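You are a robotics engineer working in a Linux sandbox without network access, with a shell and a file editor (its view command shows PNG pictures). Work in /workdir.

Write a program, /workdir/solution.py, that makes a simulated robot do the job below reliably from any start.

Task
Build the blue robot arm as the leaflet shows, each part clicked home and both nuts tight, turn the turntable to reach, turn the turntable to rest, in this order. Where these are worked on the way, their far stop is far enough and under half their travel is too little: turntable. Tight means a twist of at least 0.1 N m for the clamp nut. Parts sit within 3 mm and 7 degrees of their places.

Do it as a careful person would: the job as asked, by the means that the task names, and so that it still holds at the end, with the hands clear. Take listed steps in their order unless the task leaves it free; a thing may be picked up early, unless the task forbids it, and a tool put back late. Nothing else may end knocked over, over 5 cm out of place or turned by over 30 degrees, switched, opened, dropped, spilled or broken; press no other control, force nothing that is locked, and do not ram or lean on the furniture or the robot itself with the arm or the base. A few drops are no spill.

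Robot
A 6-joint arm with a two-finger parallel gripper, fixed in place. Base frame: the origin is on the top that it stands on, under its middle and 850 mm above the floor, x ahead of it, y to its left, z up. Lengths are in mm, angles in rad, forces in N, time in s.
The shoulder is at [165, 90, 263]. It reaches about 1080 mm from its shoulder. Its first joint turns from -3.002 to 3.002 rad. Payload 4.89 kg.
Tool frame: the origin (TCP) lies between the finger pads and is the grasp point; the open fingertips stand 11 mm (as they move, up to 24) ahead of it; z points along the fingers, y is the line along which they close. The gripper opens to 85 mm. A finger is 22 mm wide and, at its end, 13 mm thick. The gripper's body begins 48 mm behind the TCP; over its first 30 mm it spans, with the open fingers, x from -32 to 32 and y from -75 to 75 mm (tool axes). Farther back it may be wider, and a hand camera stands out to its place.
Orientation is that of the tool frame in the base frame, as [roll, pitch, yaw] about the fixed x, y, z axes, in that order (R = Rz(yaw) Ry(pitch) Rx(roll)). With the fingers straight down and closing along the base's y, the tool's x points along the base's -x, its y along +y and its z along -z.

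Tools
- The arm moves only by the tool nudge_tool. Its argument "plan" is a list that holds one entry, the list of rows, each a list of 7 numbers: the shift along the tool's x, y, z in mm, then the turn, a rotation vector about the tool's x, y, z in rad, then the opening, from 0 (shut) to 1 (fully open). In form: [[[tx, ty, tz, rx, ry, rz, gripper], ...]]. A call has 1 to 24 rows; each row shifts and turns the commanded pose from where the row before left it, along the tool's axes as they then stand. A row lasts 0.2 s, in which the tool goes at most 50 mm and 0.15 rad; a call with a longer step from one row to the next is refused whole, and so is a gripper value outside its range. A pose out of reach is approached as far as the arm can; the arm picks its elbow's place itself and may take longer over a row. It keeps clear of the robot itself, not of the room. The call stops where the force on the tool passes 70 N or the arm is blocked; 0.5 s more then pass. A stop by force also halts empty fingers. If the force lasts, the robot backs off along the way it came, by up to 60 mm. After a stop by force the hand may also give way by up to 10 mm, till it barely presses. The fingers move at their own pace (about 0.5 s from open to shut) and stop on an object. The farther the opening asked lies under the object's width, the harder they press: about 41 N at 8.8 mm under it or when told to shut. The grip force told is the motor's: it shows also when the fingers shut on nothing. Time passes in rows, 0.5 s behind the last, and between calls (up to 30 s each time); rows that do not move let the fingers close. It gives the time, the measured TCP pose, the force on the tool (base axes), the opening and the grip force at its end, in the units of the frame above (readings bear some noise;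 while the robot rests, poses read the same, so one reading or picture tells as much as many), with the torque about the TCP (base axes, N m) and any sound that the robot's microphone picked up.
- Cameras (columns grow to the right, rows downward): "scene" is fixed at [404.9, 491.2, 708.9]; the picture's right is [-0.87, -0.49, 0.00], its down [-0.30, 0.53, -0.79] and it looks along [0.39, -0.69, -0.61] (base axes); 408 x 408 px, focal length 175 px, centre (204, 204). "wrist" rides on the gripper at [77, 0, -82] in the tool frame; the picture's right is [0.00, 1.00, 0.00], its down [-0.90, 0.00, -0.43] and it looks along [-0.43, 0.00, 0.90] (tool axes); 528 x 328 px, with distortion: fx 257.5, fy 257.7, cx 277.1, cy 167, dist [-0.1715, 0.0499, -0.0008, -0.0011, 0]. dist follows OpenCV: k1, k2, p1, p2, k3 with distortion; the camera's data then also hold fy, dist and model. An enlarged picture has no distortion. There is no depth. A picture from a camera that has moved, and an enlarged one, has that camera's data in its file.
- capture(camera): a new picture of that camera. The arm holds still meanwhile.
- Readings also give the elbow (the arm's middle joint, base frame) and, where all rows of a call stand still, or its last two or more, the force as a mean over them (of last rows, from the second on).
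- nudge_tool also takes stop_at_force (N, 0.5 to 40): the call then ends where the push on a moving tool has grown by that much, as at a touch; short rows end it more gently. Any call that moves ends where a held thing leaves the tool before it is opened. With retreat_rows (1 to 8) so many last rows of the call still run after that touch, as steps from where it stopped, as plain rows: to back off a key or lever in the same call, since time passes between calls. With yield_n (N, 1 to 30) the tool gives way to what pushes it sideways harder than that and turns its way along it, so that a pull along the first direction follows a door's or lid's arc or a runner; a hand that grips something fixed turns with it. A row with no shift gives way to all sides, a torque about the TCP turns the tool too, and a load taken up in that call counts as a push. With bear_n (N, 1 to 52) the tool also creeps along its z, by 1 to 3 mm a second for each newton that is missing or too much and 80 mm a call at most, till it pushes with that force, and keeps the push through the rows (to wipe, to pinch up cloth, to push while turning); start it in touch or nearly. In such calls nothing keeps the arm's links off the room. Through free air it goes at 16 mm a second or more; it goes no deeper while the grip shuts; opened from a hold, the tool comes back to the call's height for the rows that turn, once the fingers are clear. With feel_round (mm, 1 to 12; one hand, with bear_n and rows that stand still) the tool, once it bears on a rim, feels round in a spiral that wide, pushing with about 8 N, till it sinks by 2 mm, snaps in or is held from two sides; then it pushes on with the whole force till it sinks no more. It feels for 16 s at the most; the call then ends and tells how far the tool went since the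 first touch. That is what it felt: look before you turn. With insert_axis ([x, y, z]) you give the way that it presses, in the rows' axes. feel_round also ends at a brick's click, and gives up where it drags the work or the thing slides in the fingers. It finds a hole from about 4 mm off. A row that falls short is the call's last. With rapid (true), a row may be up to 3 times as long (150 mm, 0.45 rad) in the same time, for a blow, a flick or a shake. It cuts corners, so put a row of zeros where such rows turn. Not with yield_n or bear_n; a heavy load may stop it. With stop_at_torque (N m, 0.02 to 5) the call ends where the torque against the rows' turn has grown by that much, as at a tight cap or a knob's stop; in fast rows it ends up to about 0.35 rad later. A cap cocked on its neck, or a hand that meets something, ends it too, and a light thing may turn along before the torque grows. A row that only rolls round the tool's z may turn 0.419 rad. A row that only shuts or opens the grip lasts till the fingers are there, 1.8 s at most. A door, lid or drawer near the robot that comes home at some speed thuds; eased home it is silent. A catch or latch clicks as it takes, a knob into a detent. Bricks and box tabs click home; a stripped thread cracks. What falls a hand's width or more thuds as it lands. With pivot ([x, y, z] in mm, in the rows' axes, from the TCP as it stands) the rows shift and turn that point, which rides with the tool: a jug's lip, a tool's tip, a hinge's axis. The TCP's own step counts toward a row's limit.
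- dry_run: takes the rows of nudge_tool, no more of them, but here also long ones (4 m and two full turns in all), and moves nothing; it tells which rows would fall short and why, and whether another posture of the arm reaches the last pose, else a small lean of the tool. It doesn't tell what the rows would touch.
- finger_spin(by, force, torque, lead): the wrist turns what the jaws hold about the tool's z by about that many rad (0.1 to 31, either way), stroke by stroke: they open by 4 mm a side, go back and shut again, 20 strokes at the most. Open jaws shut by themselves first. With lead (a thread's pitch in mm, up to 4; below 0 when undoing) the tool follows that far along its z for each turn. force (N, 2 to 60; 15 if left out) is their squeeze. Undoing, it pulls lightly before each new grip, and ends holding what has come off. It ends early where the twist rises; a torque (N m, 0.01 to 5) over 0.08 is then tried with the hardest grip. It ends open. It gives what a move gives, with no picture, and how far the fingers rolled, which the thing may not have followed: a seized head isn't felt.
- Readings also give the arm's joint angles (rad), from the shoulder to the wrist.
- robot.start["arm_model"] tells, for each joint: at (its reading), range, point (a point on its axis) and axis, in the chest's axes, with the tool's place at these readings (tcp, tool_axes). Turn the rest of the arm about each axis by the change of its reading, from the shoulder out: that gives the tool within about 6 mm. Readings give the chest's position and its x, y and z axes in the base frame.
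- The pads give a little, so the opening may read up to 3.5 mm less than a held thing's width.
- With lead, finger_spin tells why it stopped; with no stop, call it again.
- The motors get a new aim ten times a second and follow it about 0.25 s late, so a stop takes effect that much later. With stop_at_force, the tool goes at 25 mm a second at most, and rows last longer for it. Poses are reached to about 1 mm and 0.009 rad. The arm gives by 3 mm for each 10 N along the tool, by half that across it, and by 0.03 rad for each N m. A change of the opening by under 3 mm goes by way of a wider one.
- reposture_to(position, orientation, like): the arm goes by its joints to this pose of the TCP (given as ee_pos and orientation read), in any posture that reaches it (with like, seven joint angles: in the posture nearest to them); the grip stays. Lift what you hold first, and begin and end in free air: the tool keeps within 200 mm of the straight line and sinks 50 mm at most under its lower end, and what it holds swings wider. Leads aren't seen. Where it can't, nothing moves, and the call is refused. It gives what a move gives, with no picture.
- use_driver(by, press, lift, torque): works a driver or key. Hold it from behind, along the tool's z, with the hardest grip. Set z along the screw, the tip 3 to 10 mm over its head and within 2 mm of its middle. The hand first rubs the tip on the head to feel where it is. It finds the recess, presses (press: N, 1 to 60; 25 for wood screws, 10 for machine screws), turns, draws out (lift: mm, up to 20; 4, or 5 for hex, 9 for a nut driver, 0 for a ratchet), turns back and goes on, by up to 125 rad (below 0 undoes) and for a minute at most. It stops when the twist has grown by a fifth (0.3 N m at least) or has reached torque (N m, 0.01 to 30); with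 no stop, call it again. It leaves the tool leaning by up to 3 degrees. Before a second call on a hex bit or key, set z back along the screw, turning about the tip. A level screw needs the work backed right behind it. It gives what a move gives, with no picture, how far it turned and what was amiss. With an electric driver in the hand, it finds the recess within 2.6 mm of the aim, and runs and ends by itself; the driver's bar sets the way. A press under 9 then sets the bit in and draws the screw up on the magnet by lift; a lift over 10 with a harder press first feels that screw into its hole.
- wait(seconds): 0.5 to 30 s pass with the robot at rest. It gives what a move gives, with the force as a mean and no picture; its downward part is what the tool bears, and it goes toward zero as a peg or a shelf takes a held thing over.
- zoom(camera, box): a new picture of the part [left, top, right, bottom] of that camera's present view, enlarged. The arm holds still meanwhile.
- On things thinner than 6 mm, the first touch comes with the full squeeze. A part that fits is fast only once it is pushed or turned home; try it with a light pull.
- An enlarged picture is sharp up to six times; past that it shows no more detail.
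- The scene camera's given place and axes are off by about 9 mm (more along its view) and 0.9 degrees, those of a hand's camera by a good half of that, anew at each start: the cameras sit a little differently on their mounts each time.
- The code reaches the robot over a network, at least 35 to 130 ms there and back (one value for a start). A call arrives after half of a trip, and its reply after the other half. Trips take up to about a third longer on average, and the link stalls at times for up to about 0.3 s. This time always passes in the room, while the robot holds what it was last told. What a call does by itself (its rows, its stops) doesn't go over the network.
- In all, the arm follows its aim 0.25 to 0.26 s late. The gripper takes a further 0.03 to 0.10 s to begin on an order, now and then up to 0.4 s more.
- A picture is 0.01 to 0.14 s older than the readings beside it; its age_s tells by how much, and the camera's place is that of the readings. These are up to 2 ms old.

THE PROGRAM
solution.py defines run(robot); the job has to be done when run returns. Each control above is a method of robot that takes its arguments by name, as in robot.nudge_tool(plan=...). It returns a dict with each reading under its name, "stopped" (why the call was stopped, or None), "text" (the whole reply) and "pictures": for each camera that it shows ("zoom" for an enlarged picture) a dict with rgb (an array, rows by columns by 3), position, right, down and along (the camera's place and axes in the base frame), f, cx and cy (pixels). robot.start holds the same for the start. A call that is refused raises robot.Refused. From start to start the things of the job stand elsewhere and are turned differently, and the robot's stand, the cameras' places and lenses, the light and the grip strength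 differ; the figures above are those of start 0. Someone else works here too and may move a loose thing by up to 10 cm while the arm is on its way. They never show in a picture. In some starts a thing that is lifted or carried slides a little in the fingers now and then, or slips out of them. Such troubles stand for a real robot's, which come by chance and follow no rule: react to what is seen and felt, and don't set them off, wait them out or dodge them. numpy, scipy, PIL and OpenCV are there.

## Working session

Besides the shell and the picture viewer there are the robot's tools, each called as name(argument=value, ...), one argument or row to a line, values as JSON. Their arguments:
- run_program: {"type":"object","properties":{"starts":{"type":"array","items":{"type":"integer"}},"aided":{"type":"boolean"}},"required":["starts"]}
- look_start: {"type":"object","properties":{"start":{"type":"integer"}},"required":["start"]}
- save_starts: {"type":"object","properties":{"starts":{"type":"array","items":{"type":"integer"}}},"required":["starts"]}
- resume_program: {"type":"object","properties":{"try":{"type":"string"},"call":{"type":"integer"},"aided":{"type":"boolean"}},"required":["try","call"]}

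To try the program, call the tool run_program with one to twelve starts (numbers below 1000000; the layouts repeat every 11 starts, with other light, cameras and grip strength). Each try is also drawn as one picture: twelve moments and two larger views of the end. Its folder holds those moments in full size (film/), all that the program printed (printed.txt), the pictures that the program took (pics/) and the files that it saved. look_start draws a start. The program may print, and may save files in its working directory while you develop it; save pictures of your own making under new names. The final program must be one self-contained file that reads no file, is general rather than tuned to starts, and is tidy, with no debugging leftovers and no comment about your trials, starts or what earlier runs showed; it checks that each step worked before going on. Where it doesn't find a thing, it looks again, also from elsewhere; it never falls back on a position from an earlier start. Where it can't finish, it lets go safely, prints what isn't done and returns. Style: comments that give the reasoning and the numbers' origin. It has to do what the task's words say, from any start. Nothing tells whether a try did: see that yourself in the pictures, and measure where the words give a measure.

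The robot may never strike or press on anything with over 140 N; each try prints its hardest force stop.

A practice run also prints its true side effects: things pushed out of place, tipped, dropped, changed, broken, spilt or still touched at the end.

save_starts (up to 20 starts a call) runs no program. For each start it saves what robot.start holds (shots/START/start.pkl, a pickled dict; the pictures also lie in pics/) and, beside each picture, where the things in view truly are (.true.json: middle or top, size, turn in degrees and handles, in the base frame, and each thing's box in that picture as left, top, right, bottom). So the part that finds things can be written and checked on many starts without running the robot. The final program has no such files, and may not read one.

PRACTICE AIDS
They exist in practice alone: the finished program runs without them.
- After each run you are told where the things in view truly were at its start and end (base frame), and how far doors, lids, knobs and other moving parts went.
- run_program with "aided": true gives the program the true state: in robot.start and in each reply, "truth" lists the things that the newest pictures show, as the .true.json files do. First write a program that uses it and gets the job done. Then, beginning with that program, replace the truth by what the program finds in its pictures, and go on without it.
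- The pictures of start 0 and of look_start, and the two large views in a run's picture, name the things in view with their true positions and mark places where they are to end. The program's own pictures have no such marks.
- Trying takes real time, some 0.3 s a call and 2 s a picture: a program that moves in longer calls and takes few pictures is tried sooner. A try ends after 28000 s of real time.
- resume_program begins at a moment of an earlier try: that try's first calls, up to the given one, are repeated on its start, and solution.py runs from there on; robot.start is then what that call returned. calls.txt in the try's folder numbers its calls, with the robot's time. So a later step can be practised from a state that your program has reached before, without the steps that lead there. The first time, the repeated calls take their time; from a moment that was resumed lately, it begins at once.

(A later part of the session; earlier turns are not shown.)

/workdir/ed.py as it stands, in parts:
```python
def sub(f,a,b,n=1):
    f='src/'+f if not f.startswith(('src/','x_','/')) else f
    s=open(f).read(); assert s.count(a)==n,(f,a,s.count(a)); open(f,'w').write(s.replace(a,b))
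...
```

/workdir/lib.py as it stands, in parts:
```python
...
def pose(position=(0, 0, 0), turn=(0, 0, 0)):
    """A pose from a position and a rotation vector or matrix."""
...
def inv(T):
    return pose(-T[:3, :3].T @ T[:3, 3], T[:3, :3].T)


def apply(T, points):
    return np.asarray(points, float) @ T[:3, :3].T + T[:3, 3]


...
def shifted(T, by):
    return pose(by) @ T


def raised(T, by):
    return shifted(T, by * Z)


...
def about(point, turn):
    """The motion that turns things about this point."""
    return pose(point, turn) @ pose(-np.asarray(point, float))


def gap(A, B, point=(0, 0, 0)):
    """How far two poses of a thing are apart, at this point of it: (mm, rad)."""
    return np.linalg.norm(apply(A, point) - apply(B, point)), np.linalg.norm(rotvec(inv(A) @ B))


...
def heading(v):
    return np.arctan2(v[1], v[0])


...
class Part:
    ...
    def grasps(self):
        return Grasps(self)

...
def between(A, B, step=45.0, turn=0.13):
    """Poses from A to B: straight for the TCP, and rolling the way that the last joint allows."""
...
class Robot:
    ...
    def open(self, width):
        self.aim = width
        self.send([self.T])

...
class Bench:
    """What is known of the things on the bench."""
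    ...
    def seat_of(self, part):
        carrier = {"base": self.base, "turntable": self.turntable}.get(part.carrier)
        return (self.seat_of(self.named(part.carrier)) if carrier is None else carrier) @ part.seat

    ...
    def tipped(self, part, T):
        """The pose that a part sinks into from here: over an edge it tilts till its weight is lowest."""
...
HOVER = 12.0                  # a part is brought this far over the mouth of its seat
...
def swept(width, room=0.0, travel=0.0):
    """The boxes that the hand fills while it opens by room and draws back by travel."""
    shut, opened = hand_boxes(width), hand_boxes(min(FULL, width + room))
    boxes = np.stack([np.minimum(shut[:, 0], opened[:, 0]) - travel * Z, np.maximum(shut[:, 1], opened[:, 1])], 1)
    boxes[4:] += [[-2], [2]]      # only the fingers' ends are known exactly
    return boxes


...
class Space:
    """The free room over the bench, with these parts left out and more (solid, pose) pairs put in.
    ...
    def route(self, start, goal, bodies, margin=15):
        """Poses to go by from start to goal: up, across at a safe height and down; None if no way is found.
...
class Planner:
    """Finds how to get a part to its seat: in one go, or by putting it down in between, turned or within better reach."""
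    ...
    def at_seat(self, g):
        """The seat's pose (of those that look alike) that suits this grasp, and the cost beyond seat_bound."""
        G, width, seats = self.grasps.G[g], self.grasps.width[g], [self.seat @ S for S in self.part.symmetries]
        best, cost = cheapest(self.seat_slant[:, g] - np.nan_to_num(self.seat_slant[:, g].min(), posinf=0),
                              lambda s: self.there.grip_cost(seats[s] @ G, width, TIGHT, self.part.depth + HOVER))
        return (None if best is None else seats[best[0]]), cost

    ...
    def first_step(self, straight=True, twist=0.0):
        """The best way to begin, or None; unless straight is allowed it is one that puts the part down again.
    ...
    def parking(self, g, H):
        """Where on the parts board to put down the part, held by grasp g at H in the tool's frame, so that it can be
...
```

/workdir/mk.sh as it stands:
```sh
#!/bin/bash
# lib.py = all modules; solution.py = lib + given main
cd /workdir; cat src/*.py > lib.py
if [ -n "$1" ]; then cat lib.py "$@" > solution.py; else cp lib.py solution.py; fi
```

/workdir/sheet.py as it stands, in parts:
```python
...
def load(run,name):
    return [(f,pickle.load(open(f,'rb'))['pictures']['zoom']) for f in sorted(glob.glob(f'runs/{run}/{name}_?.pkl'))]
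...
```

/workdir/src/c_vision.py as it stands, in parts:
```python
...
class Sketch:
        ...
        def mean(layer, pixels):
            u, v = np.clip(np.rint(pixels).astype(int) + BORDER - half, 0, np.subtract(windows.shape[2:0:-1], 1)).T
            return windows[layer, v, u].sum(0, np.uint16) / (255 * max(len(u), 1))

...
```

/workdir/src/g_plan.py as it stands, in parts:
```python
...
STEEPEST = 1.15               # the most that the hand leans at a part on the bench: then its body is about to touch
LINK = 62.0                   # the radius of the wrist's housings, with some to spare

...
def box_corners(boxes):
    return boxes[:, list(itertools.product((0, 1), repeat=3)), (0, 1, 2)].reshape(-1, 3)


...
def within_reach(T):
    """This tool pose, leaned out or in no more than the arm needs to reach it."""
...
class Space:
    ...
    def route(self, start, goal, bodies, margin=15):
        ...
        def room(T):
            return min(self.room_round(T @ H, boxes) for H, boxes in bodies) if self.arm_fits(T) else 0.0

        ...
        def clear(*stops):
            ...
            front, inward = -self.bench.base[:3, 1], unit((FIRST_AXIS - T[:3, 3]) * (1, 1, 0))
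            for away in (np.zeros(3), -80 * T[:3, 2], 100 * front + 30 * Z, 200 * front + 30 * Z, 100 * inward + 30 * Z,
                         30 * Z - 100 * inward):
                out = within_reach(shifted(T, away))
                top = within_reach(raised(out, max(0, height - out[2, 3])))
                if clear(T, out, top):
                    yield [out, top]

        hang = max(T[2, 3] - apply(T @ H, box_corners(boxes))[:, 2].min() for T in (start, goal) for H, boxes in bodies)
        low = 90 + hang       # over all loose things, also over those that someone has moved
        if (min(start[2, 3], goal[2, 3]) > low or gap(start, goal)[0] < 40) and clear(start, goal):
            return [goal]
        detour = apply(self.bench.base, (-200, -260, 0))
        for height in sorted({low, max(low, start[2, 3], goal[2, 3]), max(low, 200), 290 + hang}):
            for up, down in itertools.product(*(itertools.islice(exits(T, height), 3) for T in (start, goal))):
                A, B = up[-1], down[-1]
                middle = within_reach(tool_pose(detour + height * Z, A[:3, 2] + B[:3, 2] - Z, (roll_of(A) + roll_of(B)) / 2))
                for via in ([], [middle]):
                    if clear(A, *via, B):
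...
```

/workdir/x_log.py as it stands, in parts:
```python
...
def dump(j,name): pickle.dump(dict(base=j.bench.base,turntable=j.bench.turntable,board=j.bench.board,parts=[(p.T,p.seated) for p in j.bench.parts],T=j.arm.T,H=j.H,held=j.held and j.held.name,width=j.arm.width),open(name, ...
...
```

```bash
cd /workdir && cat src/a_head.py src/e_arm.py
```

```text
"""Builds the kit's robot arm as its leaflet shows, then turns it to REACH and back to REST.

Lengths are in mm, angles in rad, forces in N. A pose is a 4 x 4 matrix.
"""
import collections
import contextlib
import functools
import itertools

import cv2
import numpy as np
from scipy.spatial import ConvexHull
from scipy.spatial.transform import Rotation

X, Y, Z = np.eye(3)


# ---------------------------------------------------------------- poses

def unit(v):
    v = np.asarray(v, float)
    return v / np.sqrt((v * v).sum(-1, keepdims=True) + 1e-24)


def cross(a, b):
    """The cross product; for single vectors it is ten times as quick as numpy's."""
    return np.array([a[1] * b[2] - a[2] * b[1], a[2] * b[0] - a[0] * b[2], a[0] * b[1] - a[1] * b[0]])


def pose(position=(0, 0, 0), turn=(0, 0, 0)):
    """A pose from a position and a rotation vector or matrix."""
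    T = np.eye(4)
    turn = np.asarray(turn, float)
    T[:3, :3] = turn if turn.ndim == 2 else cv2.Rodrigues(turn)[0]
    T[:3, 3] = position
    return T


def axes(z, x):
    """The rotation matrix with this z axis whose x axis is nearest to x."""
    z = unit(z)
    x = unit(x - z * np.dot(x, z))
    return np.array([x, cross(z, x), z]).T


def inv(T):
    return pose(-T[:3, :3].T @ T[:3, 3], T[:3, :3].T)


def apply(T, points):
    return np.asarray(points, float) @ T[:3, :3].T + T[:3, 3]


def rotvec(R):
    return cv2.Rodrigues(np.ascontiguousarray(R[:3, :3]))[0].ravel()


def shifted(T, by):
    return pose(by) @ T


def raised(T, by):
    return shifted(T, by * Z)


def drawn_back(T, by):
    """A tool pose moved back along its own axis."""
    return T @ pose(-by * Z)


def planar(T):
    """The nearest pose that stands upright on the bench."""
    return pose((T[0, 3], T[1, 3], 0), heading(T[:3, 0]) * Z)


def about(point, turn):
    """The motion that turns things about this point."""
    return pose(point, turn) @ pose(-np.asarray(point, float))


def gap(A, B, point=(0, 0, 0)):
    """How far two poses of a thing are apart, at this point of it: (mm, rad)."""
    return np.linalg.norm(apply(A, point) - apply(B, point)), np.linalg.norm(rotvec(inv(A) @ B))


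def angle(a, b):
    return np.arccos(np.clip(np.dot(unit(a), unit(b)), -1, 1))


def heading(v):
    return np.arctan2(v[1], v[0])


def wrap(a):
    return (a + np.pi) % (2 * np.pi) - np.pi


def level(a):
    """The level unit vector with this heading."""
    return np.array([np.cos(a), np.sin(a), 0.0])


# ---------------------------------------------------------------- the robot
# Link lengths and ranges are those of robot.start["arm_model"]; the hand's sizes are those given for it,
# filled in from enlarged pictures of it.

FIRST_AXIS = np.array([60.0, 0.0, 263.0])       # where the first joint's axis meets the shoulder's
UPPER, LOWER, SIDE, WRIST, TOOL = 425.0, 392.0, 134.0, 100.0, 242.0
STRETCH = UPPER + LOWER - 5                     # the elbow stays a little bent, or it moves badly
ROLL = 3.0                                      # the last joint ends at 3.05
FULL = 85.0                                     # the widest opening
CAMERA = pose((77.0, 0.0, -81.3), axes((-0.43, 0.0, 0.903), Y))


def wrist_of(position, z):
    """For a TCP and a tool axis: the wrist's middle, and the arm plane's outward and sideways directions."""
    middle = position - TOOL * z
    d = middle - FIRST_AXIS
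    turn = heading(d) - np.arcsin(min(1.0, SIDE / np.hypot(d[0], d[1])))
    return middle, level(turn), level(turn + np.pi / 2)


def roll_of(T):
    """The last joint's angle at a tool pose."""
    z = T[:3, 2]
    zero = unit(cross(wrist_of(T[:3, 3], z)[2], z))
    return np.arctan2(z @ cross(zero, T[:3, 0]), zero @ T[:3, 0])


def tool_pose(position, z, roll):
    z = unit(z)
    zero = cross(wrist_of(position, z)[2], z)
    return pose(position, axes(z, zero)) @ pose(turn=Z * roll)


def links(T):
    """Points down the middle of the wrist and the lower arm at a tool pose, or None if it is out of reach."""
    z = T[:3, 2]
    middle, outward, sideways = wrist_of(T[:3, 3], z)
    link = middle - WRIST * unit(cross(z, sideways))
    r, h = (link - FIRST_AXIS) @ outward, link[2] - FIRST_AXIS[2]
    d = np.hypot(r, h)
    if not 200 < d < STRETCH or r < 120 or abs(z @ sideways) > 0.93 or abs(roll_of(T)) > ROLL:
        return None
    if heading(outward) < -1.8 or h < -105 or np.hypot(*(T[:2, 3] - FIRST_AXIS[:2])) < 230:      # it would meet its own body
        return None
    lean = np.arctan2(r, h) - np.arccos((UPPER ** 2 + d ** 2 - LOWER ** 2) / (2 * UPPER * d))
    elbow = FIRST_AXIS + UPPER * (np.sin(lean) * outward + np.cos(lean) * Z)
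    end = link - SIDE * sideways
    return np.array([T[:3, 3] - 150 * z, middle, link, end, 0.7 * end + 0.3 * elbow, 0.4 * end + 0.6 * elbow])


def between(A, B, step=45.0, turn=0.13):
    """Poses from A to B: straight for the TCP, and rolling the way that the last joint allows."""
    far, tilt = np.linalg.norm(B[:3, 3] - A[:3, 3]), angle(A[:3, 2], B[:3, 2])
    first, last = roll_of(A), roll_of(B)
    count = max(1, int(max(far / step, np.hypot(tilt, last - first) / turn)))
    while True:
        poses = [tool_pose(A[:3, 3] + t * (B[:3, 3] - A[:3, 3]), A[:3, 2] + t * (B[:3, 2] - A[:3, 2]),
                           first + t * (last - first)) for t in np.arange(1, count + 1) / count]
        gaps = np.array([gap(P, Q) for P, Q in zip([A] + poses, poses)])
        if np.all(gaps <= (step, turn)):
            return poses
        count += 1


def fingertip(width):
    """How far the fingertips stand ahead of the TCP: they swing on 57.5 mm links, from 11 mm (open) to 24."""
    return np.sqrt(57.5 ** 2 - (width / 2 - 5.7) ** 2) - 33.3


def hand_boxes(width):
    """The hand as boxes in the tool frame, as rows of lower and upper corners: first the fingers, then the body."""
    tip, w = fingertip(width), width / 2
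    half = [[-11, w, tip - 38, 11, w + 7, tip],                       # pad
            [-8, w + 7, tip - 38, 8, w + 13.5, tip - 1],              # finger
            [-14, w + 2, tip - 58, 14, w + 17, tip - 33],             # its joint
            [-9, w + 15, tip - 60, 9, w + 33, tip - 42],              # its heel
            [-20, 5, -85, 20, w + 10, tip - 52],                      # its link
            [-14, 55, -95, 14, 77, -32]]                              # the outer coupler
    other = [[a, -e, c, d, -b, f] for a, b, c, d, e, f in half]
    body = [[-30, -42, -108, 30, 42, -48], [-18, -75, -100, 18, 75, -62],        # palm, cranks
            [-38, -38, -160, 38, 38, -104], [-59, -18, -128, -32, 18, -85],      # neck, plug
            [62, -16, -124, 100, 16, -86], [35, -8, -132, 70, 8, -105]]          # camera, its bracket
    return np.array([b for pair in zip(half, other) for b in pair] + body, float).reshape(-1, 2, 3)


def hand_solid(width):
    """The fingers, as far as they hide things from the hand's camera."""
    return Solid([box(*b.T, "hand") for b in hand_boxes(width)[:10]], spacing=50)


class Setback(Exception):
    """A step did not work out, and may be tried anew; the message says what was seen or felt."""


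class Stuck(Exception):
    """The job cannot be finished; the message says why."""


class Robot:
    """The robot's calls, in terms of poses."""

    def __init__(self, robot):
        self.robot = robot
        self.aim = FULL                   # the opening that is asked for
        self.mount = np.eye(4)            # the camera's true pose in its told one
        self.white = np.full(3, 200.0)    # how the white bench reads in the hand's camera
        self.heard = []
        self.note(robot.start)
        self.lens = robot.start["pictures"]["wrist"]

    def note(self, reply):
        self.T = pose(reply["ee_pos"], Rotation.from_euler("xyz", reply["orientation"]).as_matrix())
        self.width = reply["width"]
        self.force = np.array(reply["wrist_force"], float)
        self.torque = np.array(reply["ft_torque"], float)
        self.stopped = reply["stopped"] or ("out of reach" if "out of reach" in reply["text"] else None)
        return self.listen(reply)

    def listen(self, reply):
        self.heard += [line for line in reply["text"].splitlines() if line.startswith("heard")]
        return reply

    def has_heard(self, sound):
        """Whether this sound has come since it was last asked for."""
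        came = any(sound in line for line in self.heard)
        self.heard = [line.replace(sound, "") for line in self.heard]
        return came

    def call(self, name, **arguments):
        return self.note(getattr(self.robot, name)(**arguments))

    def send(self, poses, start=None, **options):
        """One call whose rows go through these tool poses."""
        rows, last = [], self.T if start is None else start
        for T in poses:
            step = inv(last) @ T
            rows.append([*map(float, step[:3, 3]), *map(float, rotvec(step)), float(np.clip(self.aim / FULL, 0, 1))])
            last = T
        return self.call("nudge_tool", plan=[rows], **options)

    def follow(self, poses, **options):
        """Goes through the poses; tells whether it got to the end without a stop."""
        for i in range(0, len(poses), 24):
            self.send(poses[i:i + 24], **options)
            if self.stopped:
                return False
        return True

    def move(self, *goals, step=45.0, turn=0.13, **options):
        poses = []
        for A, B in zip((self.T,) + goals, goals):
            poses += between(A, B, step, turn)
        return self.follow(poses, **options)

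    def settle(self, goal, point=(0, 0, 0), within=(0.3, 0.004)):
        """A pose is reached to about 1 mm only, but it is read to 0.1 mm: corrects till this point is on it."""
        for _ in range(5):
            if np.all(np.less(gap(self.T, goal, point), within)):
                break
            if not self.move(goal):
                break
        return gap(self.T, goal, point)

    def open(self, width):
        self.aim = width
        self.send([self.T])

    def look(self, point, size, balance=False):
        """An enlarged picture about size mm high with this point in its middle, as far as the camera sees it."""
        lens = self.lens
        self.call("wait", seconds=0.5)        # a picture is older than the pose told with it, so the arm must be still
        local = apply(inv(self.T @ CAMERA @ self.mount), point)
        flat = local[:2] / local[2]
        r2 = min(flat @ flat, 1.5)
        middle = np.array([lens["cx"], lens["cy"]]) + lens["f"] * flat * (1 + lens["dist"][0] * r2 + lens["dist"][1] * r2 ** 2)
        whole = np.array(lens["rgb"].shape[1::-1], float)
        half = whole / 2 * np.clip(size * lens["f"] / local[2] / whole[1], 1 / 6, 1)
        middle = np.clip(middle, half, whole - half)
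        reply = self.listen(self.robot.zoom(camera="wrist", box=[float(v) for v in (*(middle - half), *(middle + half))]))
        picture = reply["pictures"]["zoom"]
        if balance:
            self.white = white_of(picture["rgb"])
        view = View(picture, self.mount, self.white)
        view.hand = hand_solid(self.width), self.T
        return view
```

```bash
cd /workdir && cat src/f_bench.py
```

```text
# ---------------------------------------------------------------- the bench

# Shares of a part's edges that the pictures bear out. One that is there shows 0.3 to 0.8, the right part in a wrong
# attitude up to 0.4, and one that isn't there under 0.1.
PLAIN, SURE, FAIR = 0.45, 0.35, 0.22


def likelihood(T):
    """Few parts lie upside down, and many would look much the same if they did."""
    return 1.0 if T[2, 2] > -0.7 else 0.8


def printed(T, views):
    """Only its print tells the battery's top from its bottom: 1 if the views show print on the top at this pose,
    -1 if they show none, 0 if they don't show that face."""
    face = apply(T, [(x, y, 21.7) for x in np.arange(-16, 14, 0.5) for y in np.arange(-8, 8, 0.5)])
    shades = [np.percentile(sample(view.rgb, view.project(face)[0][None])[0, :, 0], (3, 60)) for view in views
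              if angle(view.camera[:3, 3] - face[0], T[:3, 2]) < 1.2]
    return 0 if not shades else 1 if min(dark / usual for dark, usual in shades) < 0.85 else -1


class Bench:
    """What is known of the things on the bench."""

    def __init__(self):
        self.base = self.turntable = self.board = None
        self.parts = kit()

    def named(self, name):
        return next(part for part in self.parts if part.name == name)

    def things(self, but=()):
        """(solid, pose) of all that has been found, but for these parts."""
        fixed = zip(("base", "turntable", "parts board"), (self.base, self.turntable, self.board))
        return ([(SOLIDS[name], T) for name, T in fixed if T is not None]
                + [(part.solid, part.T) for part in self.parts if part.T is not None and part not in but])

    def seat_of(self, part):
        carrier = {"base": self.base, "turntable": self.turntable}.get(part.carrier)
        return (self.seat_of(self.named(part.carrier)) if carrier is None else carrier) @ part.seat

    def loose(self):
        return [part for part in self.parts if not part.seated]

    def built(self):
        """The base and the turntable, each with all that sits on it, as two solids."""
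        groups = [list(SHAPES["base"]), list(SHAPES["turntable"])]
        for part in self.parts:
            if part.seated:
                on_table = part.carrier != "base"
                T = inv(self.turntable if on_table else self.base) @ self.seat_of(part)
                groups[on_table] += [piece.moved(T) for piece in part.solid.pieces]
        return [Solid(pieces) for pieces in groups]

    def set_stand(self, base, turntable):
        self.base, self.turntable = planar(base), planar(turntable)
        for part in self.parts:
            if part.seated:
                part.T = self.seat_of(part)

    @property
    def turned(self):
        """The turntable's angle from REST."""
        return wrap(heading(self.turntable[:3, 0]) - heading(self.base[:3, 0]))

    def track(self, views, base, reaches=(3, 1.5, 1), blockers=()):
        """Follows the turntable, and if asked the base, in new views: neither is fixed, so any push may move them.

        Returns the share of edges borne out; if that is too small, nothing is changed.
        """
        lower, upper = self.built()
        B, T, slack = self.base, self.turntable, reaches[0] / 3
        if base:
            B, support = fit(lower, B, views, reaches, [*blockers, (upper, T)], (slack, slack, 0.02, 2e-4, 2e-4, 0.01 * slack), most=900)
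            T = B @ inv(self.base) @ T
        if base != "only":
            T, support = fit(upper, T, views, reaches, [*blockers, (lower, B)], (slack, slack, 0.02, 2e-4, 2e-4, 0.04 * slack), T, 1200)
            B = B if base else shifted(B, T[:3, 3] - B[:3, 3])
        if support > FAIR:
            self.set_stand(B, T)
        return support

    def sits(self, part, views):
        """Whether the views show a part in its seat; a part that they hardly show is taken to be there."""
        seat, blockers = self.seat_of(part), self.things(but=[part])
        if sum(len(Edges(part.solid, seat, view, 1, blockers, 400).points) for view in views) < 30:
            return True
        held, support = fit(part.solid, seat, views, (2, 1), blockers, (0.5, 0.5, 0.1, 0.01, 0.01, 0.01))
        free, other = fit(part.solid, seat, views, (5, 2.5, 1), blockers, (2, 2, 3, 0.1, 0.1, 0.1))
        off = gap(free, held, part.solid.centre)[0] > 2.5 or angle(free[:3, 2], Z) > 0.1
        return support > FAIR / 2 and not (off and other > 1.25 * support)

    def to_come(self, part):
        """(solid, pose) of the parts that will sit in the arm by the time that this one goes in, and don't yet."""
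        return [(other.solid, self.seat_of(other)) for other in self.parts[:self.parts.index(part)] if not other.seated]

    def ground(self, points, spare=0.0):
        """The height of what a loose part would lie on at these points, with the raised areas widened by spare."""
        x, y, _ = np.moveaxis(apply(inv(self.base), points), -1, 0)
        height = np.where(np.hypot(x, y) < 47.7 + spare, DECK, 9.0 * ((abs(x - 16) < 115.6 + spare) & (abs(y) < 65.8 + spare)))
        if self.board is not None:
            over = np.all(abs(apply(inv(self.board), points)[..., :2]) < np.add(BOARD[:2], spare), -1)
            height = np.maximum(height, BOARD[2] * over)
        return height

    def spot_board(self, views):
        """The parts board, roughly: a rectangle of wood with none round it (the floor is wood too), on a 4 mm grid."""
        grid = np.stack([*np.meshgrid(np.arange(-900, 600, 4), np.arange(-700, 300, 4)), np.full((250, 375), BOARD[2])], -1)
        grid = apply(self.base, grid)
        wood, seen = np.zeros((2,) + grid.shape[:2], np.float32)
        for view in views:
            pixels, depth = view.project(grid)
            shows = view.inside(pixels) & (depth > 0)
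            wood += shows * (lookup(view.blurred(1)[1], pixels, COLOURS.index("wood")) - 0.5)
            seen += shows
        offsets, best = np.stack(np.meshgrid(*[np.arange(-280, 281, 4)] * 2), -1), (0.0, None)
        for a in np.arange(0, np.pi, 0.03):
            beyond = (abs(offsets @ pose(turn=a * Z)[:2, :2]) - BOARD[:2]).max(2)
            inner, rim = beyond < 0, (beyond > 0) & (beyond < 20)
            score = cv2.filter2D(wood / np.maximum(seen, 1), -1, np.float32(inner / inner.sum() - rim / rim.sum()),
                                 borderType=cv2.BORDER_CONSTANT)
            if score.max() > best[0]:
                best = score.max(), planar(pose(grid.reshape(-1, 3)[score.argmax()], (a + heading(self.base[:3, 0])) * Z))
        return best

    def fit_board(self, views):
        """Sets the parts board exactly; its pegs tell which way round it lies."""
        solid = SOLIDS["parts board"]
        T, _ = fit(solid, self.board, views, (12, 6, 3, 1.5), loose=(20, 20, 0.01, 1e-4, 1e-4, 0.1))
        pegs = Solid(solid.pieces[1:])
        self.board = planar(max((T, T @ pose(turn=np.pi * Z)), key=lambda P: fit(pegs, P, views, (2,), loose=[0.01] * 6)[1]))

    def laid(self, part, R, middle):
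        """The pose of a part so turned, lying flat under this point."""
        T = pose(middle, R) @ pose(-part.solid.centre)
        return shifted(T, Z * (self.ground(middle) - apply(T, part.solid.corners)[:, 2].min()))

    def tipped(self, part, T):
        """The pose that a part sinks into from here: over an edge it tilts till its weight is lowest."""
        skin = part.solid.skin[::2]
        for step in (0.15, 0.06, 0.02, 0.006):
            poses = [about(apply(T, part.weight_at), (a * step, b * step, 0)) @ T
                     for a, b in itertools.product((0, -1, 1, -2, 2), repeat=2)]
            points = np.array([apply(P, skin) for P in poses])
            lifts = (self.ground(points) - points[..., 2]).max(1)
            T = shifted(poses[lifts.argmin()], Z * lifts.min())
        return T

    def guesses(self, part, sketch, seed, rests):
        """The best matches round a seed (with None, anywhere in the sketch), for these attitudes and all headings."""
        def laid_at(pixel, R):
            spot = sketch.rays_end(pixel, 15)
            return self.laid(part, R, sketch.rays_end(pixel, apply(self.laid(part, R, spot), part.solid.centre)[2]))

        found = []
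        for rest in rests:
            alike = sum(abs(rest[2] @ S[:3, :3] @ rest[2] - 1) < 0.01 for S in part.symmetries)
            count = int(2 * np.pi * part.solid.reach / 5 / alike) + 1
            for k in range(count):
                R = pose(turn=Z * 2 * np.pi * k / count / alike)[:3, :3] @ rest
                pixel = seed
                if seed is None:
                    score, T = sketch.match(part.solid, laid_at(sketch.middle, R), anywhere=True)
                    pixel = sketch.pixels(apply(T, part.solid.centre))
                found.append(sketch.match(part.solid, laid_at(pixel, R)))
        return found

    def measure(self, part, T, views, reaches):
        """Fits a loose part from this pose on; returns its pose and the share of its edges borne out.

        Height and tilt show badly from above, so they are taken from how it must lie, unless the pictures clearly
        tell otherwise (it may lean on another part).
        """
        blockers = self.things(but=[part])
        views = [view for view in views if view.inside(view.project(apply(T, part.solid.centre))[0], -10)]
        free, free_support = fit(part.solid, T, views, reaches, blockers, (8, 8, 4, 0.1, 0.1, 0.2), most=250)
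        if free_support < 0.7 * FAIR:
            return free, free_support
        T, support = fit(part.solid, self.tipped(part, free), views, (2, 1.5), blockers, (3, 3, 0.03, 0.002, 0.002, 0.1), most=250)
        if support < 0.8 * free_support:
            T, support = free, 0.8 * free_support
        if part.threaded and abs(T[2, 2]) < 0.99:         # a round part is reckoned to lie with its y axis level
            T = T @ pose(turn=Z * heading(T[2, :2]))
        return T, support

    def examine(self, part, views):
        """Measures a part in close views. From afar most parts look much the same turned end for end, so that is tried too."""
        T, support = self.measure(part, part.T, views, (5, 2.5, 1.5))
        best = T, support * likelihood(T)
        for axis in (X, Y, Z):
            turn = about(part.solid.centre, np.pi * axis)
            if support > 0.7 * FAIR and not any(np.allclose(turn[:3, :3], S[:3, :3]) for S in part.symmetries):
                twin, share = self.measure(part, self.tipped(part, T @ turn), views, (4, 2, 1.5))
                best = max(best, (twin, 0.97 * share * likelihood(twin)), key=lambda entry: entry[1])
        T, support = best
        if part.name == "battery pack":
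            over = T @ about(part.solid.centre, np.pi * X)
            T = over if printed(over, views) > printed(T, views) else T
        return T, support / likelihood(best[0])

    def judge(self, part, guesses, views):
        """Fits the best few distinct guesses to all views; returns the best pose and its share of edges borne out."""
        tried, best = [], (None, 0.0)
        for score, T in sorted(guesses, key=lambda guess: -guess[0]):
            if len(tried) == 6 or (tried and score < (0.85 if best[1] > SURE else 0.65) * tried[0][0]):
                break
            if (any(np.all(np.less(gap(T, other, part.solid.centre), (12, 0.4))) for _, other in tried)
                    or any(np.linalg.norm(apply(T, part.solid.centre) - spot) < 15 for spot in part.not_at)):
                continue
            tried.append((score, T))
            tipped = self.tipped(part, T)
            for start in [T, tipped] if max(gap(T, tipped, part.solid.centre) / np.array([1.5, 0.04])) > 1 else [T]:
                P, support = self.measure(part, start, views, (6, 3, 1.5))
                support *= likelihood(P)
                if support > best[1] and not self.taken(apply(P, part.solid.skin[::5]), part):
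                    best = P, support
        return best

    def taken(self, points, part):
        """Whether a good share of these points lies inside other things."""
        inside = points[:, 2] < self.ground(points) - 3
        for other in self.parts:
            if other.T is not None and other is not part and np.linalg.norm(other.middle - points.mean(0)) < 140:
                inside |= other.solid.distance(apply(inv(other.T), points)) < 0.5
        return inside.mean() > 0.12

    def seeds(self, part, sketches):
        """(sketch, seed) pairs on patches of the part's colour; of seeds at one spot, that nearest to a picture's middle."""
        area = np.prod(np.sort(part.solid.high - part.solid.low)[1:]) * 0.6
        found = [(sketch, seed) for sketch in sketches for seed in sketch.blobs(part.colour, area)]
        others = [other for other in self.parts if other.T is not None and other is not part]
        kept, spots = [], []
        for sketch, seed in sorted(found, key=lambda entry: np.linalg.norm(entry[1] - entry[0].middle)):
            spot = sketch.rays_end(seed, 15)
            if (all(np.linalg.norm(spot - other) > 14 for other in spots)
                    and all(other.solid.distance(apply(inv(other.T), [spot]))[0] > 4 for other in others)):
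                kept.append((sketch, seed))
                spots.append(spot)
        return kept

    def search(self, parts, views, enough=SURE):
        """Looks for these parts in the views, till enough of their edges are borne out: the large ones first, and
        first as they usually lie and by their colour."""
        sketches = [Sketch(view, 1.0) for view in views]
        best = {part: 0.0 for part in parts}
        for usual, by_colour in ((True, True), (True, False), (False, True), (False, False)):
            for part in sorted(parts, key=lambda part: -part.solid.reach):
                if best[part] >= enough or (by_colour and part.colour == "white"):
                    continue
                rests = [R for k, R in enumerate(part.rests) if usual == (k == 0 or R[2, 2] > 0.95)]
                seeds = self.seeds(part, sketches) if by_colour else [(sketch, None) for sketch in sketches]
                guesses = [guess for sketch, seed in seeds for guess in self.guesses(part, sketch, seed, rests)]
                T, support = self.judge(part, guesses, views)
                if support > max(best[part] * 1.1, FAIR):
                    part.T, best[part] = T, support
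        return best
```

View /workdir/start0/pics/000_scene.png

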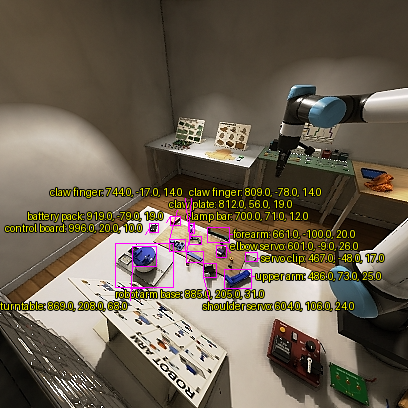

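```bash
cd /workdir && cat t14.py && cat x_log.py && cat t21.py && ls runs | tail -30
```

```text
exec(open('dv.py').read())
# Monte Carlo: parts at random places; usage t14.py seed seconds [names]
rng=np.random.default_rng(int(sys.argv[1])); T_END=time.time()+float(sys.argv[2]); names=sys.argv[3:]
b=Bench(); stat=collections.defaultdict(lambda:np.zeros(4,int))
def scene(s,k):
    b.base,b.board,Ts=pickle.load(open('scene%d.pkl'%s,'rb'))
    if s==6: b.base=shifted(b.base,[-43,-10,0])
    b.turntable=b.base
    for i,(p,T) in enumerate(zip(b.parts,Ts)):
        p.T=T@pose(turn=Z*heading(T[2,:2])) if p.threaded else T; p.seated=i<k
        if T[2,2]<-.7 and p.name!='clamp bar': p.T=b.tipped(p,T@about(p.solid.centre,np.pi*X))
        if p.seated: p.T=b.seat_of(p)
while time.time()<T_END:
    s=rng.integers(11); k=rng.integers(14); p=b.parts[k]
    if names and not any(n in p.name for n in names): continue
    scene(s,k)
    R0=max(p.rests,key=lambda R:R[2]@p.T[2,:3])
    at=apply(b.base,(rng.uniform(-540,220),rng.uniform(-325,-70),0))
    if np.hypot(*(at-FIRST_AXIS)[:2])>1000: continue
    T=b.tipped(p,b.laid(p,pose(turn=Z*rng.uniform(0,7))[:3,:3]@R0,at)); pts=apply(T,p.solid.skin[::5])
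    q=apply(inv(b.base),pts)
    if np.any((abs(q[:,0]-16)<118)&(q[:,1]>-68)): continue
    if any(o is not p and o.solid.distance(apply(inv(o.T),pts)).min()<8 for o in b.parts): continue
    if Solid(SOLIDS['parts board'].pieces[1:]).distance(apply(inv(b.board),pts)).min()<3: continue
    p.T=T@pose(turn=Z*heading(T[2,:2])) if p.threaded and abs(T[2,2])<.99 else T
    pl=Planner(b,p); st=pl.first_step(); kind=0 if st and st.straight else 1
    if st is None:
        kind=2
        for tw in (.35,-.35,.7,-.7): st=st or pl.first_step(twist=tw)
    if st is None:
        kind=3; near=min(o.solid.distance(apply(inv(o.T),pts)).min() for o in b.parts if o is not p and not o.seated) if k<13 else 999
        print('NO PLAN',s,p.name,apply(inv(b.base),p.middle).round(0),'tilt %.0f'%np.degrees(angle(T[2,:3],R0[2])),'near %.0f'%near,'r %.0f'%np.hypot(*(at-FIRST_AXIS)[:2]),flush=True)
        pickle.dump((s,k,p.T),open('mc/%d_%d_%d.pkl'%(s,k,rng.integers(1e5)),'wb'))
    stat[p.name][kind]+=1
for p in b.parts: print(p.name,stat[p.name],end='; ')


# ======== dev logging
import time,pickle,os,traceback
np.set_printoptions(suppress=True,precision=1,linewidth=250)
LOGF=open('log.txt','w',buffering=1); T00=time.time(); JOB=[None]; NV=[0]; NOW=[0]; DRIFT=[0]; GF=[0]
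def L(*a): print('%4.0f'%(NOW[0]),*a,file=LOGF)
def show(T): return '%s%s'%(T[:3,3],Rotation.from_matrix(T[:3,:3]).as_euler('xyz',degrees=True))
def wrapm(cls,name,before=None,after=None):
    f=getattr(cls,name)
    def g(self,*a,**k):
        c=before(self,*a,**k) if before else None
        r=f(self,*a,**k)
        if after: after(self,r,c,*a,**k)
        return r
    setattr(cls,name,g)
def overlay(view,items,tag):
    im=(255*np.clip(view.rgb[...,::-1]*.85,0,1)**.6).astype(np.uint8).copy()
    for solid,T in items:
        e=Edges(solid,T,view,1,[i for i in items if i[0] is not solid],500)
        if len(e.points):
            for p,s in zip(view.project(apply(T,e.points))[0],e.support(T)): cv2.circle(im,tuple(int(k) for k in p*16),12,(0,255,255) if s>.3 else (255,0,255),-1,cv2.LINE_AA,4)
    NV[0]+=1; cv2.putText(im,'%d %s'%(NV[0],tag),(3,14),0,.5,(0,0,255),1); cv2.imwrite('o%03d.jpg'%NV[0],im); return 'o%d'%NV[0]
STD=('time','ee_pos','orientation','wrist_force','ft_torque','width','grasp_force','joint angles','elbow',"joints allow a turn about the tool's z of",'chest position','chest axes')
def a_call(s,r,c,name,**k):
    extra=[l[:110].replace('the force on the tool changed by as much as was asked','force').split('; the commanded')[0] for l in r['text'].split('\n') if l.split(':')[0] not in STD and l and not l.startswith('mean force')]
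    j=JOB[0]; NOW[0]=r['time']; GF[0]=r['grasp_force']
    if name=='wait': DRIFT[0]=gap(c,s.T)[0]
    if extra or 'bear_n' in k:
        L('    ',name[:6],{a:b for a,b in k.items() if a in('bear_n','stop_at_force')},('h=%.1f'%j.height() if j.held else s.T[:3,3]),'F',s.force,'w%.1f'%s.width,extra)
wrapm(Robot,'call',before=lambda s,*a,**k:s.T,after=a_call)
wrapm(Job,'calibrate',after=lambda s,r,c,*a:L('calibrated',r,show(s.bench.base),s.arm.mount[:3,3],rotvec(s.arm.mount)*1000))
wrapm(Job,'handle',before=lambda s,p,straight=True:L('==',p.name,'' if straight else 'ASIDE','rt %.0f cpu %.0f'%(time.time()-T00,time.process_time())))
wrapm(Bench,'search',after=lambda s,r,c,parts,views,*a:L('  search',len(views),{p.name[:9]:round(float(v),2) for p,v in r.items()}))
wrapm(Bench,'examine',before=lambda s,p,v:p.T,after=lambda s,r,c,p,v:L('  examine %.2f'%r[1],show(r[0]),'moved %.1f %.2f'%gap(c,r[0],p.solid.centre),[overlay(w,[(p.solid,r[0])],p.name) for w in v]))
wrapm(Bench,'track',before=lambda s,*a,**k:s.turntable,after=lambda s,r,c,v,*a,**k:L('  track %.2f'%r,show(inv(c)@s.turntable),'angle %.1f'%np.degrees(s.turned),[overlay(w,list(zip(s.built(),(s.base,s.turntable)))+([(JOB[0].held.solid,JOB[0].arm.T@JOB[0].H)] if JOB[0].held else []),'track') for w in v]))
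def a_sits(s,r,c,p,v,*a):
    seat=s.seat_of(p); bl=s.things(but=[p]); T,sup=fit(p.solid,seat,v,(2,1),bl,(.5,.5,.1,.01,.01,.01)); F,o=fit(p.solid,seat,v,(5,2.5,1),bl,(2,2,3,.1,.1,.1))
    L('  sits',p.name,r,'%.2f %.2f'%(sup,o),show(inv(seat)@F),[overlay(w,[(p.solid,T)],'sits') for w in v] if not r or len(v)==1 else '')
wrapm(Bench,'sits',after=a_sits)
def b_take(s,p,st,v):
    gr=p.grasps; G=gr.G[st.g]; T=st.T@G; w=gr.width[st.g]
    L('  take w%.1f+%d tip%s dir%s lean %.0f roll %.1f cost %.1f'%(w,st.room,apply(G,Z*fingertip(w)).round(0),G[:3,2]+0,np.degrees(angle(T[:3,2],-Z)),roll_of(T),st.cost),'seat' if st.straight else 'PARK','twist %.2f'%st.twist if st.twist else '')
wrapm(Job,'take',before=b_take,after=lambda s,r,c,p,st,v:L('  holds w%.1f %.0fN'%(s.arm.width,GF[0]),show(s.H@p.grasps.G[st.g])))
def a_regard(s,r,c,view):
    p=s.held; sup=lambda H:borne_out([Edges(p.solid,s.arm.T@H,view,1,(),400)],s.arm.T@H)
    pads=pose(Z*(fingertip(s.arm.width)-4)); D=inv(pads)@s.H@inv(c)@pads
    L('  regard %.2f %.2f drift %.1f'%(sup(c),sup(s.H),DRIFT[0]),show(D),'SLIP' if max(np.divide(gap(D,np.eye(4)),(1.5,.06)))>1 else '')
wrapm(Job,'regard',before=lambda s,v:s.H,after=a_regard)
wrapm(Planner,'parking',after=lambda s,r,c,g,H:L('  parking',*([show(T) for T in r] if r else ['NONE'])))
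wrapm(Planner,'shove',after=lambda s,r,c:L('  shove',r and (show(r[0]),r[1])))
wrapm(Job,'is_fast',after=lambda s,r,c:r and L('  FAST'))
wrapm(Job,'press_home',after=lambda s,r,c:L('  home',r,show(inv(s.bench.seat_of(s.held))@s.arm.T@s.H)))
wrapm(Job,'turn_to',after=lambda s,r,c,g:L('turned',r,'%.1f'%np.degrees(s.bench.turned)))
def dump(j,name): pickle.dump(dict(base=j.bench.base,turntable=j.bench.turntable,board=j.bench.board,parts=[(p.T,p.seated) for p in j.bench.parts],T=j.arm.T,H=j.H,held=j.held and j.held.name,width=j.arm.width),open(name,'wb'))
_init=Setback.__init__
def _si(s,*a): _init(s,*a); L('  SETBACK',*a); dump(JOB[0],'state%04d.pkl'%NOW[0])
Setback.__init__=_si
def run(robot):
    job=JOB[0]=Job(robot)
    try: job.do()
    except (Stuck,Setback,robot.Refused) as t: print('Giving up',t); L('GIVING UP',traceback.format_exc())
    except Exception: print('CRASH',traceback.format_exc()[-600:]); L('CRASH',traceback.format_exc()); return
    job.finish(); L('END rt %.0f cpu %.0f'%(time.time()-T00,time.process_time()))
exec(open('dv.py').read())
for st,name in ((28,'right clamp nut'),(30,'blue claw finger')):
    b,d=load_state(sorted(glob.glob('runs/025_start%d/state*.pkl'%st))[-1]); part=p=b.named(name); bench=b; grasps=p.grasps
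    self=Planner(b,p)
    points, weight = apply(part.T, part.solid.skin[::2]), apply(part.T, part.weight_at)
    def astray(point): return (abs(apply(inv(bench.board), point)[:2]) - BOARD[:2]).max()
    for far in (30,60,100):
        row=[]
        for k in range(16):
            push = far * level(heading(bench.board[:3, 0]) + k * np.pi / 8)
            if astray(weight + push) > max(80, astray(weight)): row.append('astr'); continue
            if any(np.any(bench.ground(moved) > moved[:, 2] + 2) or bench.taken(moved, part) for moved in points + np.linspace(push / 6, push, 6)[:, None]): row.append('blck'); continue
            T=self.behind(points,weight,push)
            if T is None: row.append('hand'); continue
            end = bench.tipped(part, shifted(part.T, push)); space = Space(bench, [part], weight + push)
            _, cost = cheapest(grasps.slant(end, 0.9) + grasps.hold, lambda s, g: grasps.own_cost(g) if grasps.own_cost(g) == np.inf else self.at_rest(space, end @ part.symmetries[s], g)[1])
            row.append('%4.1f'%cost)
        print(far,*row,flush=True)
020_start1
021_start10
021_start11
021_start12
021_start13
021_start16
021_start17
021_start19
021_start9
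022_start11
022_start3
022_start7
023_start11
023_start3
024_start10
024_start11
024_start14
024_start15
024_start18
024_start21
024_start22
024_start23
025_start24
025_start25
025_start26
025_start27
025_start28
025_start29
025_start30
025_start31
```

```bash
cd /workdir && cat > t22.py <<'EOF'
exec(open('dv.py').read())
# carried routes: height of the part and its distance from the front edge
b=Bench()
def scene(s,k):
    b.base,b.board,Ts=pickle.load(open('scene%d.pkl'%s,'rb'))
    if s==6: b.base=shifted(b.base,[-43,-10,0])
    b.turntable=b.base
    for i,(p,T) in enumerate(zip(b.parts,Ts)):
        p.T=T@pose(turn=Z*heading(T[2,:2])) if p.threaded else T; p.seated=i<k
        if T[2,2]<-.7 and p.name!='clamp bar': p.T=b.tipped(p,T@about(p.solid.centre,np.pi*X))
        if p.seated: p.T=b.seat_of(p)
cache=pickle.load(open('t22.pkl','rb')) if os.path.exists('t22.pkl') else {}
tot=[]
for s in map(int,sys.argv[1:]):
    scene(s,0)
    print(s,'tops',max(apply(p.T,p.solid.corners)[:,2].max() for p in b.parts).round(0),'board in base',(inv(b.base)@b.board)[:2,3].round(0),np.degrees(heading((inv(b.base)@b.board)[:3,0])).round(0),end=' | ')
    for k,p in enumerate(b.parts):
        scene(s,k)
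        if (s,k) not in cache:
            pl=Planner(b,p); st=pl.first_step()
            if st is None: cache[s,k]=None
            else:
                G=p.grasps.G[st.g]
                goal=raised(pl.at_seat(st.g)[0]@G,p.depth+HOVER) if st.straight else raised(pl.parking(st.g,inv(G))[0]@G,20)
                cache[s,k]=raised(st.T@G,35),goal,inv(G),p.grasps.width[st.g]
            pickle.dump(cache,open('t22.pkl','wb'))
        if cache[s,k] is None: print('-',end=' '); continue
        start,goal,H,w=cache[s,k]; t0=time.time()
        stops=Space(b,[p],start[:3,3]).route(start,goal,[(np.eye(4),swept(round(w))),(H,p.solid.boxes)])
        if stops is None: print('NONE',end=' '); continue
        path=[T for A,B in zip([start]+stops,stops) for T in between(A,B,10,.03)]
        h=np.array([apply(T@H,p.solid.corners)[:,2].min() for T in path]); e=np.array([apply(inv(b.board)@T@H,p.solid.centre)[1]+125 for T in path])
        risk=np.mean(.35*np.exp(-np.maximum(e,0)/(.45*h+5)))*100
        tot.append((risk,len(stops),len(path),time.time()-t0)); print('%.1f/%d'%(risk,len(stops)),end=' ')
    print(flush=True)
print(np.mean(tot,0))
EOF
grep -n "^import\|^from" dv.py | head; (timeout 550 python3 t22.py 0 1 2 3 4 5 6 7 8 9 10)
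```

```text
1:import pickle,json,glob,time,sys
27:import re,os
28:from PIL import Image
0 tops 47.0 board in base [-161. -199.] -0.0 | 2.4/3 0.4/3 0.4/3 0.6/3 0.7/2 2.3/3 1.0/2 3.1/3 4.3/3 6.6/3 4.5/4 4.4/4 4.9/3 7.1/3 
1 tops 49.0 board in base [-158. -201.] 0.0 | 0.6/4 1.0/3 0.4/3 1.5/3 2.4/3 1.9/3 2.0/3 1.8/3 2.8/3 6.5/3 3.5/4 9.7/3 5.7/3 3.9/3 
2 tops 47.0 board in base [-157. -201.] 0.0 | 2.1/3 0.2/3 0.4/3 5.5/3 3.2/3 6.4/3 1.4/3 2.2/3 1.6/3 4.7/3 5.3/4 4.7/4 3.7/4 5.4/4 
3 tops 50.0 board in base [-160. -200.] -0.0 | 1.5/3 0.5/3 3.9/3 0.5/3 0.5/2 1.0/3 1.6/2 1.9/3 2.7/3 5.7/3 2.8/4 2.8/4 4.7/4 4.1/4 
4 tops 47.0 board in base [-159. -200.] -0.0 | 3.2/3 0.1/3 3.8/3 1.2/3 1.6/3 6.8/3 0.8/2 2.7/3 3.3/3 9.0/3 3.0/4 3.9/3 4.4/4 4.4/3 
5 tops 49.0 board in base [-159. -200.] -0.0 | 0.6/3 0.2/3 0.4/3 - 0.1/2 8.0/3 2.2/3 3.3/3 2.3/3 6.3/3 5.3/4 4.1/3 6.1/3 4.2/3 
6 tops 47.0 board in base [-185. -198.] 1.0 | 3.0/3 0.1/3 0.5/3 0.5/3 0.5/2 1.1/3 4.1/3 2.8/3 4.5/3 4.1/3 5.2/4 9.5/3 6.2/3 4.4/3 
7 tops 47.0 board in base [-228. -210.] 3.0 | 3.7/4 0.3/3 0.4/3 0.7/3 2.2/3 1.4/3 1.1/2 3.1/3 4.1/3 5.7/3 4.2/4 9.0/3 3.7/4 4.4/4 
8 tops 46.0 board in base [-159. -199.] -0.0 | 0.3/3 0.2/3 0.4/3 2.4/3 0.3/2 0.8/3 0.6/3 1.7/3 5.2/3 4.0/3 3.6/3 3.6/4 7.1/3 5.8/3 
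9 tops 46.0 board in base [-159. -200.] -0.0 | 3.7/3 1.0/3 2.7/3 0.5/3 0.1/2 1.6/3 0.9/3 3.1/3 7.8/3 8.4/2 3.5/3 3.8/4 5.4/3 5.3/4 
10 tops 47.0 board in base [-160. -200.] -0.0 | 1.7/3 0.2/3 0.4/3 0.5/3 0.4/2 4.0/3 2.3/2 3.4/3 3.3/4 5.4/3 4.3/3 3.3/4 - 1.1/3 
[ 3.05  3.08 77.33  0.39]
```

```bash
cd /workdir && cp -r src src_025 && cat ed.py && python3 - <<'EOF'
exec(open('ed.py').read())
f='src/g_plan.py'
sub(f,'''LINK = 62.0 ''','''LOW = 70.0                    # the height to go across at: loose parts stand up to 50 mm high, and someone may move them
LINK = 62.0 ''')
sub(f,'''        hang = max(T[2, 3] - apply(T @ H, box_corners(boxes))[:, 2].min() for T in (start, goal) for H, boxes in bodies)
        low = 90 + hang       # over all loose things, also over those that someone has moved
''','''        def lowest(T):
            return min(apply(T @ H, box_corners(boxes))[:, 2].min() for H, boxes in bodies)

        if len(bodies) > 1 and lowest(start) < LOW - 10 and gap(start, goal)[0] > 40:
            # The board lies 4 cm from the bench's edge. Parts cross it low, so that one that slips won't bounce off.
            way = [within_reach(raised(T, LOW - lowest(T))) for T in [start] + between(start, goal, 70, 0.6)]
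            way = list(itertools.takewhile(lambda T: apply(inv(self.bench.board), T[:3, 3])[1] < 110 and room(T) > margin, way))
            rest = way and lowest(way[-1]) > LOW - 10 and clear(start, *way) and self.route(way[-1], goal, bodies)
            if rest:
                return way + rest
        hang = max(T[2, 3] - lowest(T) for T in (start, goal))
        low = LOW + hang
''')
EOF
./mk.sh; timeout 550 python3 t22.py 0 1 2 3 4 5 6 7 8 9 10
```

```text
def sub(f,a,b,n=1):
    f='src/'+f if not f.startswith(('src/','x_','/')) else f
    s=open(f).read(); assert s.count(a)==n,(f,a,s.count(a)); open(f,'w').write(s.replace(a,b))
def cut(f,a,b,new):
    f='src/'+f if not f.startswith(('src/','x_','/')) else f
    s=open(f).read(); assert s.count(a)==1,(f,a,s.count(a)); i=s.index(a); j=s.index(b,i+1) if b else len(s); open(f,'w').write(s[:i]+new+s[j:])
0 tops 47.0 board in base [-161. -199.] -0.0 | 1.5/6 0.2/4 0.3/3 0.4/4 0.3/5 1.3/8 0.7/2 3.1/7 2.2/9 3.2/8 3.9/4 3.7/4 3.8/7 3.9/7 
1 tops 49.0 board in base [-158. -201.] 0.0 | 0.2/6 0.4/6 0.3/3 0.8/7 1.2/4 0.8/5 1.0/8 1.4/4 1.2/7 2.9/9 2.9/4 5.6/7 3.6/7 2.1/7 
2 tops 47.0 board in base [-157. -201.] 0.0 | 1.2/7 0.0/3 0.3/3 3.0/8 1.0/5 3.7/7 0.7/3 1.2/5 2.9/4 1.8/8 4.9/3 3.2/5 3.5/4 3.7/6 
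3 tops 50.0 board in base [-160. -200.] -0.0 | 0.9/7 0.2/5 2.1/7 0.4/3 1.1/4 0.5/8 0.3/7 1.7/3 2.4/6 2.4/6 2.0/8 3.7/5 3.9/4 3.4/4 
4 tops 47.0 board in base [-159. -200.] -0.0 | 2.0/8 0.1/3 1.9/6 0.4/5 0.9/6 3.8/7 0.1/5 1.0/7 2.1/7 9.6/7 2.4/5 2.7/6 3.4/5 3.3/7 
5 tops 49.0 board in base [-159. -200.] -0.0 | 0.3/5 0.1/4 0.3/3 - 0.1/2 6.0/6 1.1/5 1.6/5 1.0/6 3.0/8 4.9/3 3.6/6 3.9/7 3.4/6 
6 tops 47.0 board in base [-185. -198.] 1.0 | 1.9/7 0.1/4 0.3/4 0.4/3 0.2/4 0.5/6 1.1/7 1.5/6 1.7/8 1.9/8 4.3/4 4.9/8 4.0/7 3.7/6 
7 tops 47.0 board in base [-228. -210.] 3.0 | 2.0/8 0.1/5 0.3/3 0.4/4 0.9/5 0.7/7 0.4/4 1.4/7 2.7/7 2.5/8 3.7/4 4.4/9 3.6/5 2.4/6 
8 tops 46.0 board in base [-159. -199.] -0.0 | 0.1/4 0.1/4 0.3/3 1.0/6 1.1/4 0.4/7 0.3/4 1.5/3 2.8/7 1.2/9 2.7/7 3.4/3 3.6/7 4.2/6 
9 tops 46.0 board in base [-159. -200.] -0.0 | 2.3/6 0.5/8 1.3/8 0.4/3 0.1/2 0.6/7 0.4/6 1.4/6 4.0/6 3.5/9 4.3/4 3.3/4 3.6/6 4.1/5 
10 tops 47.0 board in base [-160. -200.] -0.0 | 1.0/5 0.1/4 0.3/3 0.4/3 1.0/5 2.6/7 0.8/8 1.5/7 2.7/4 3.1/7 2.9/6 3.3/5 - 0.8/3 
[ 1.96  5.56 81.84  0.4 ]
```

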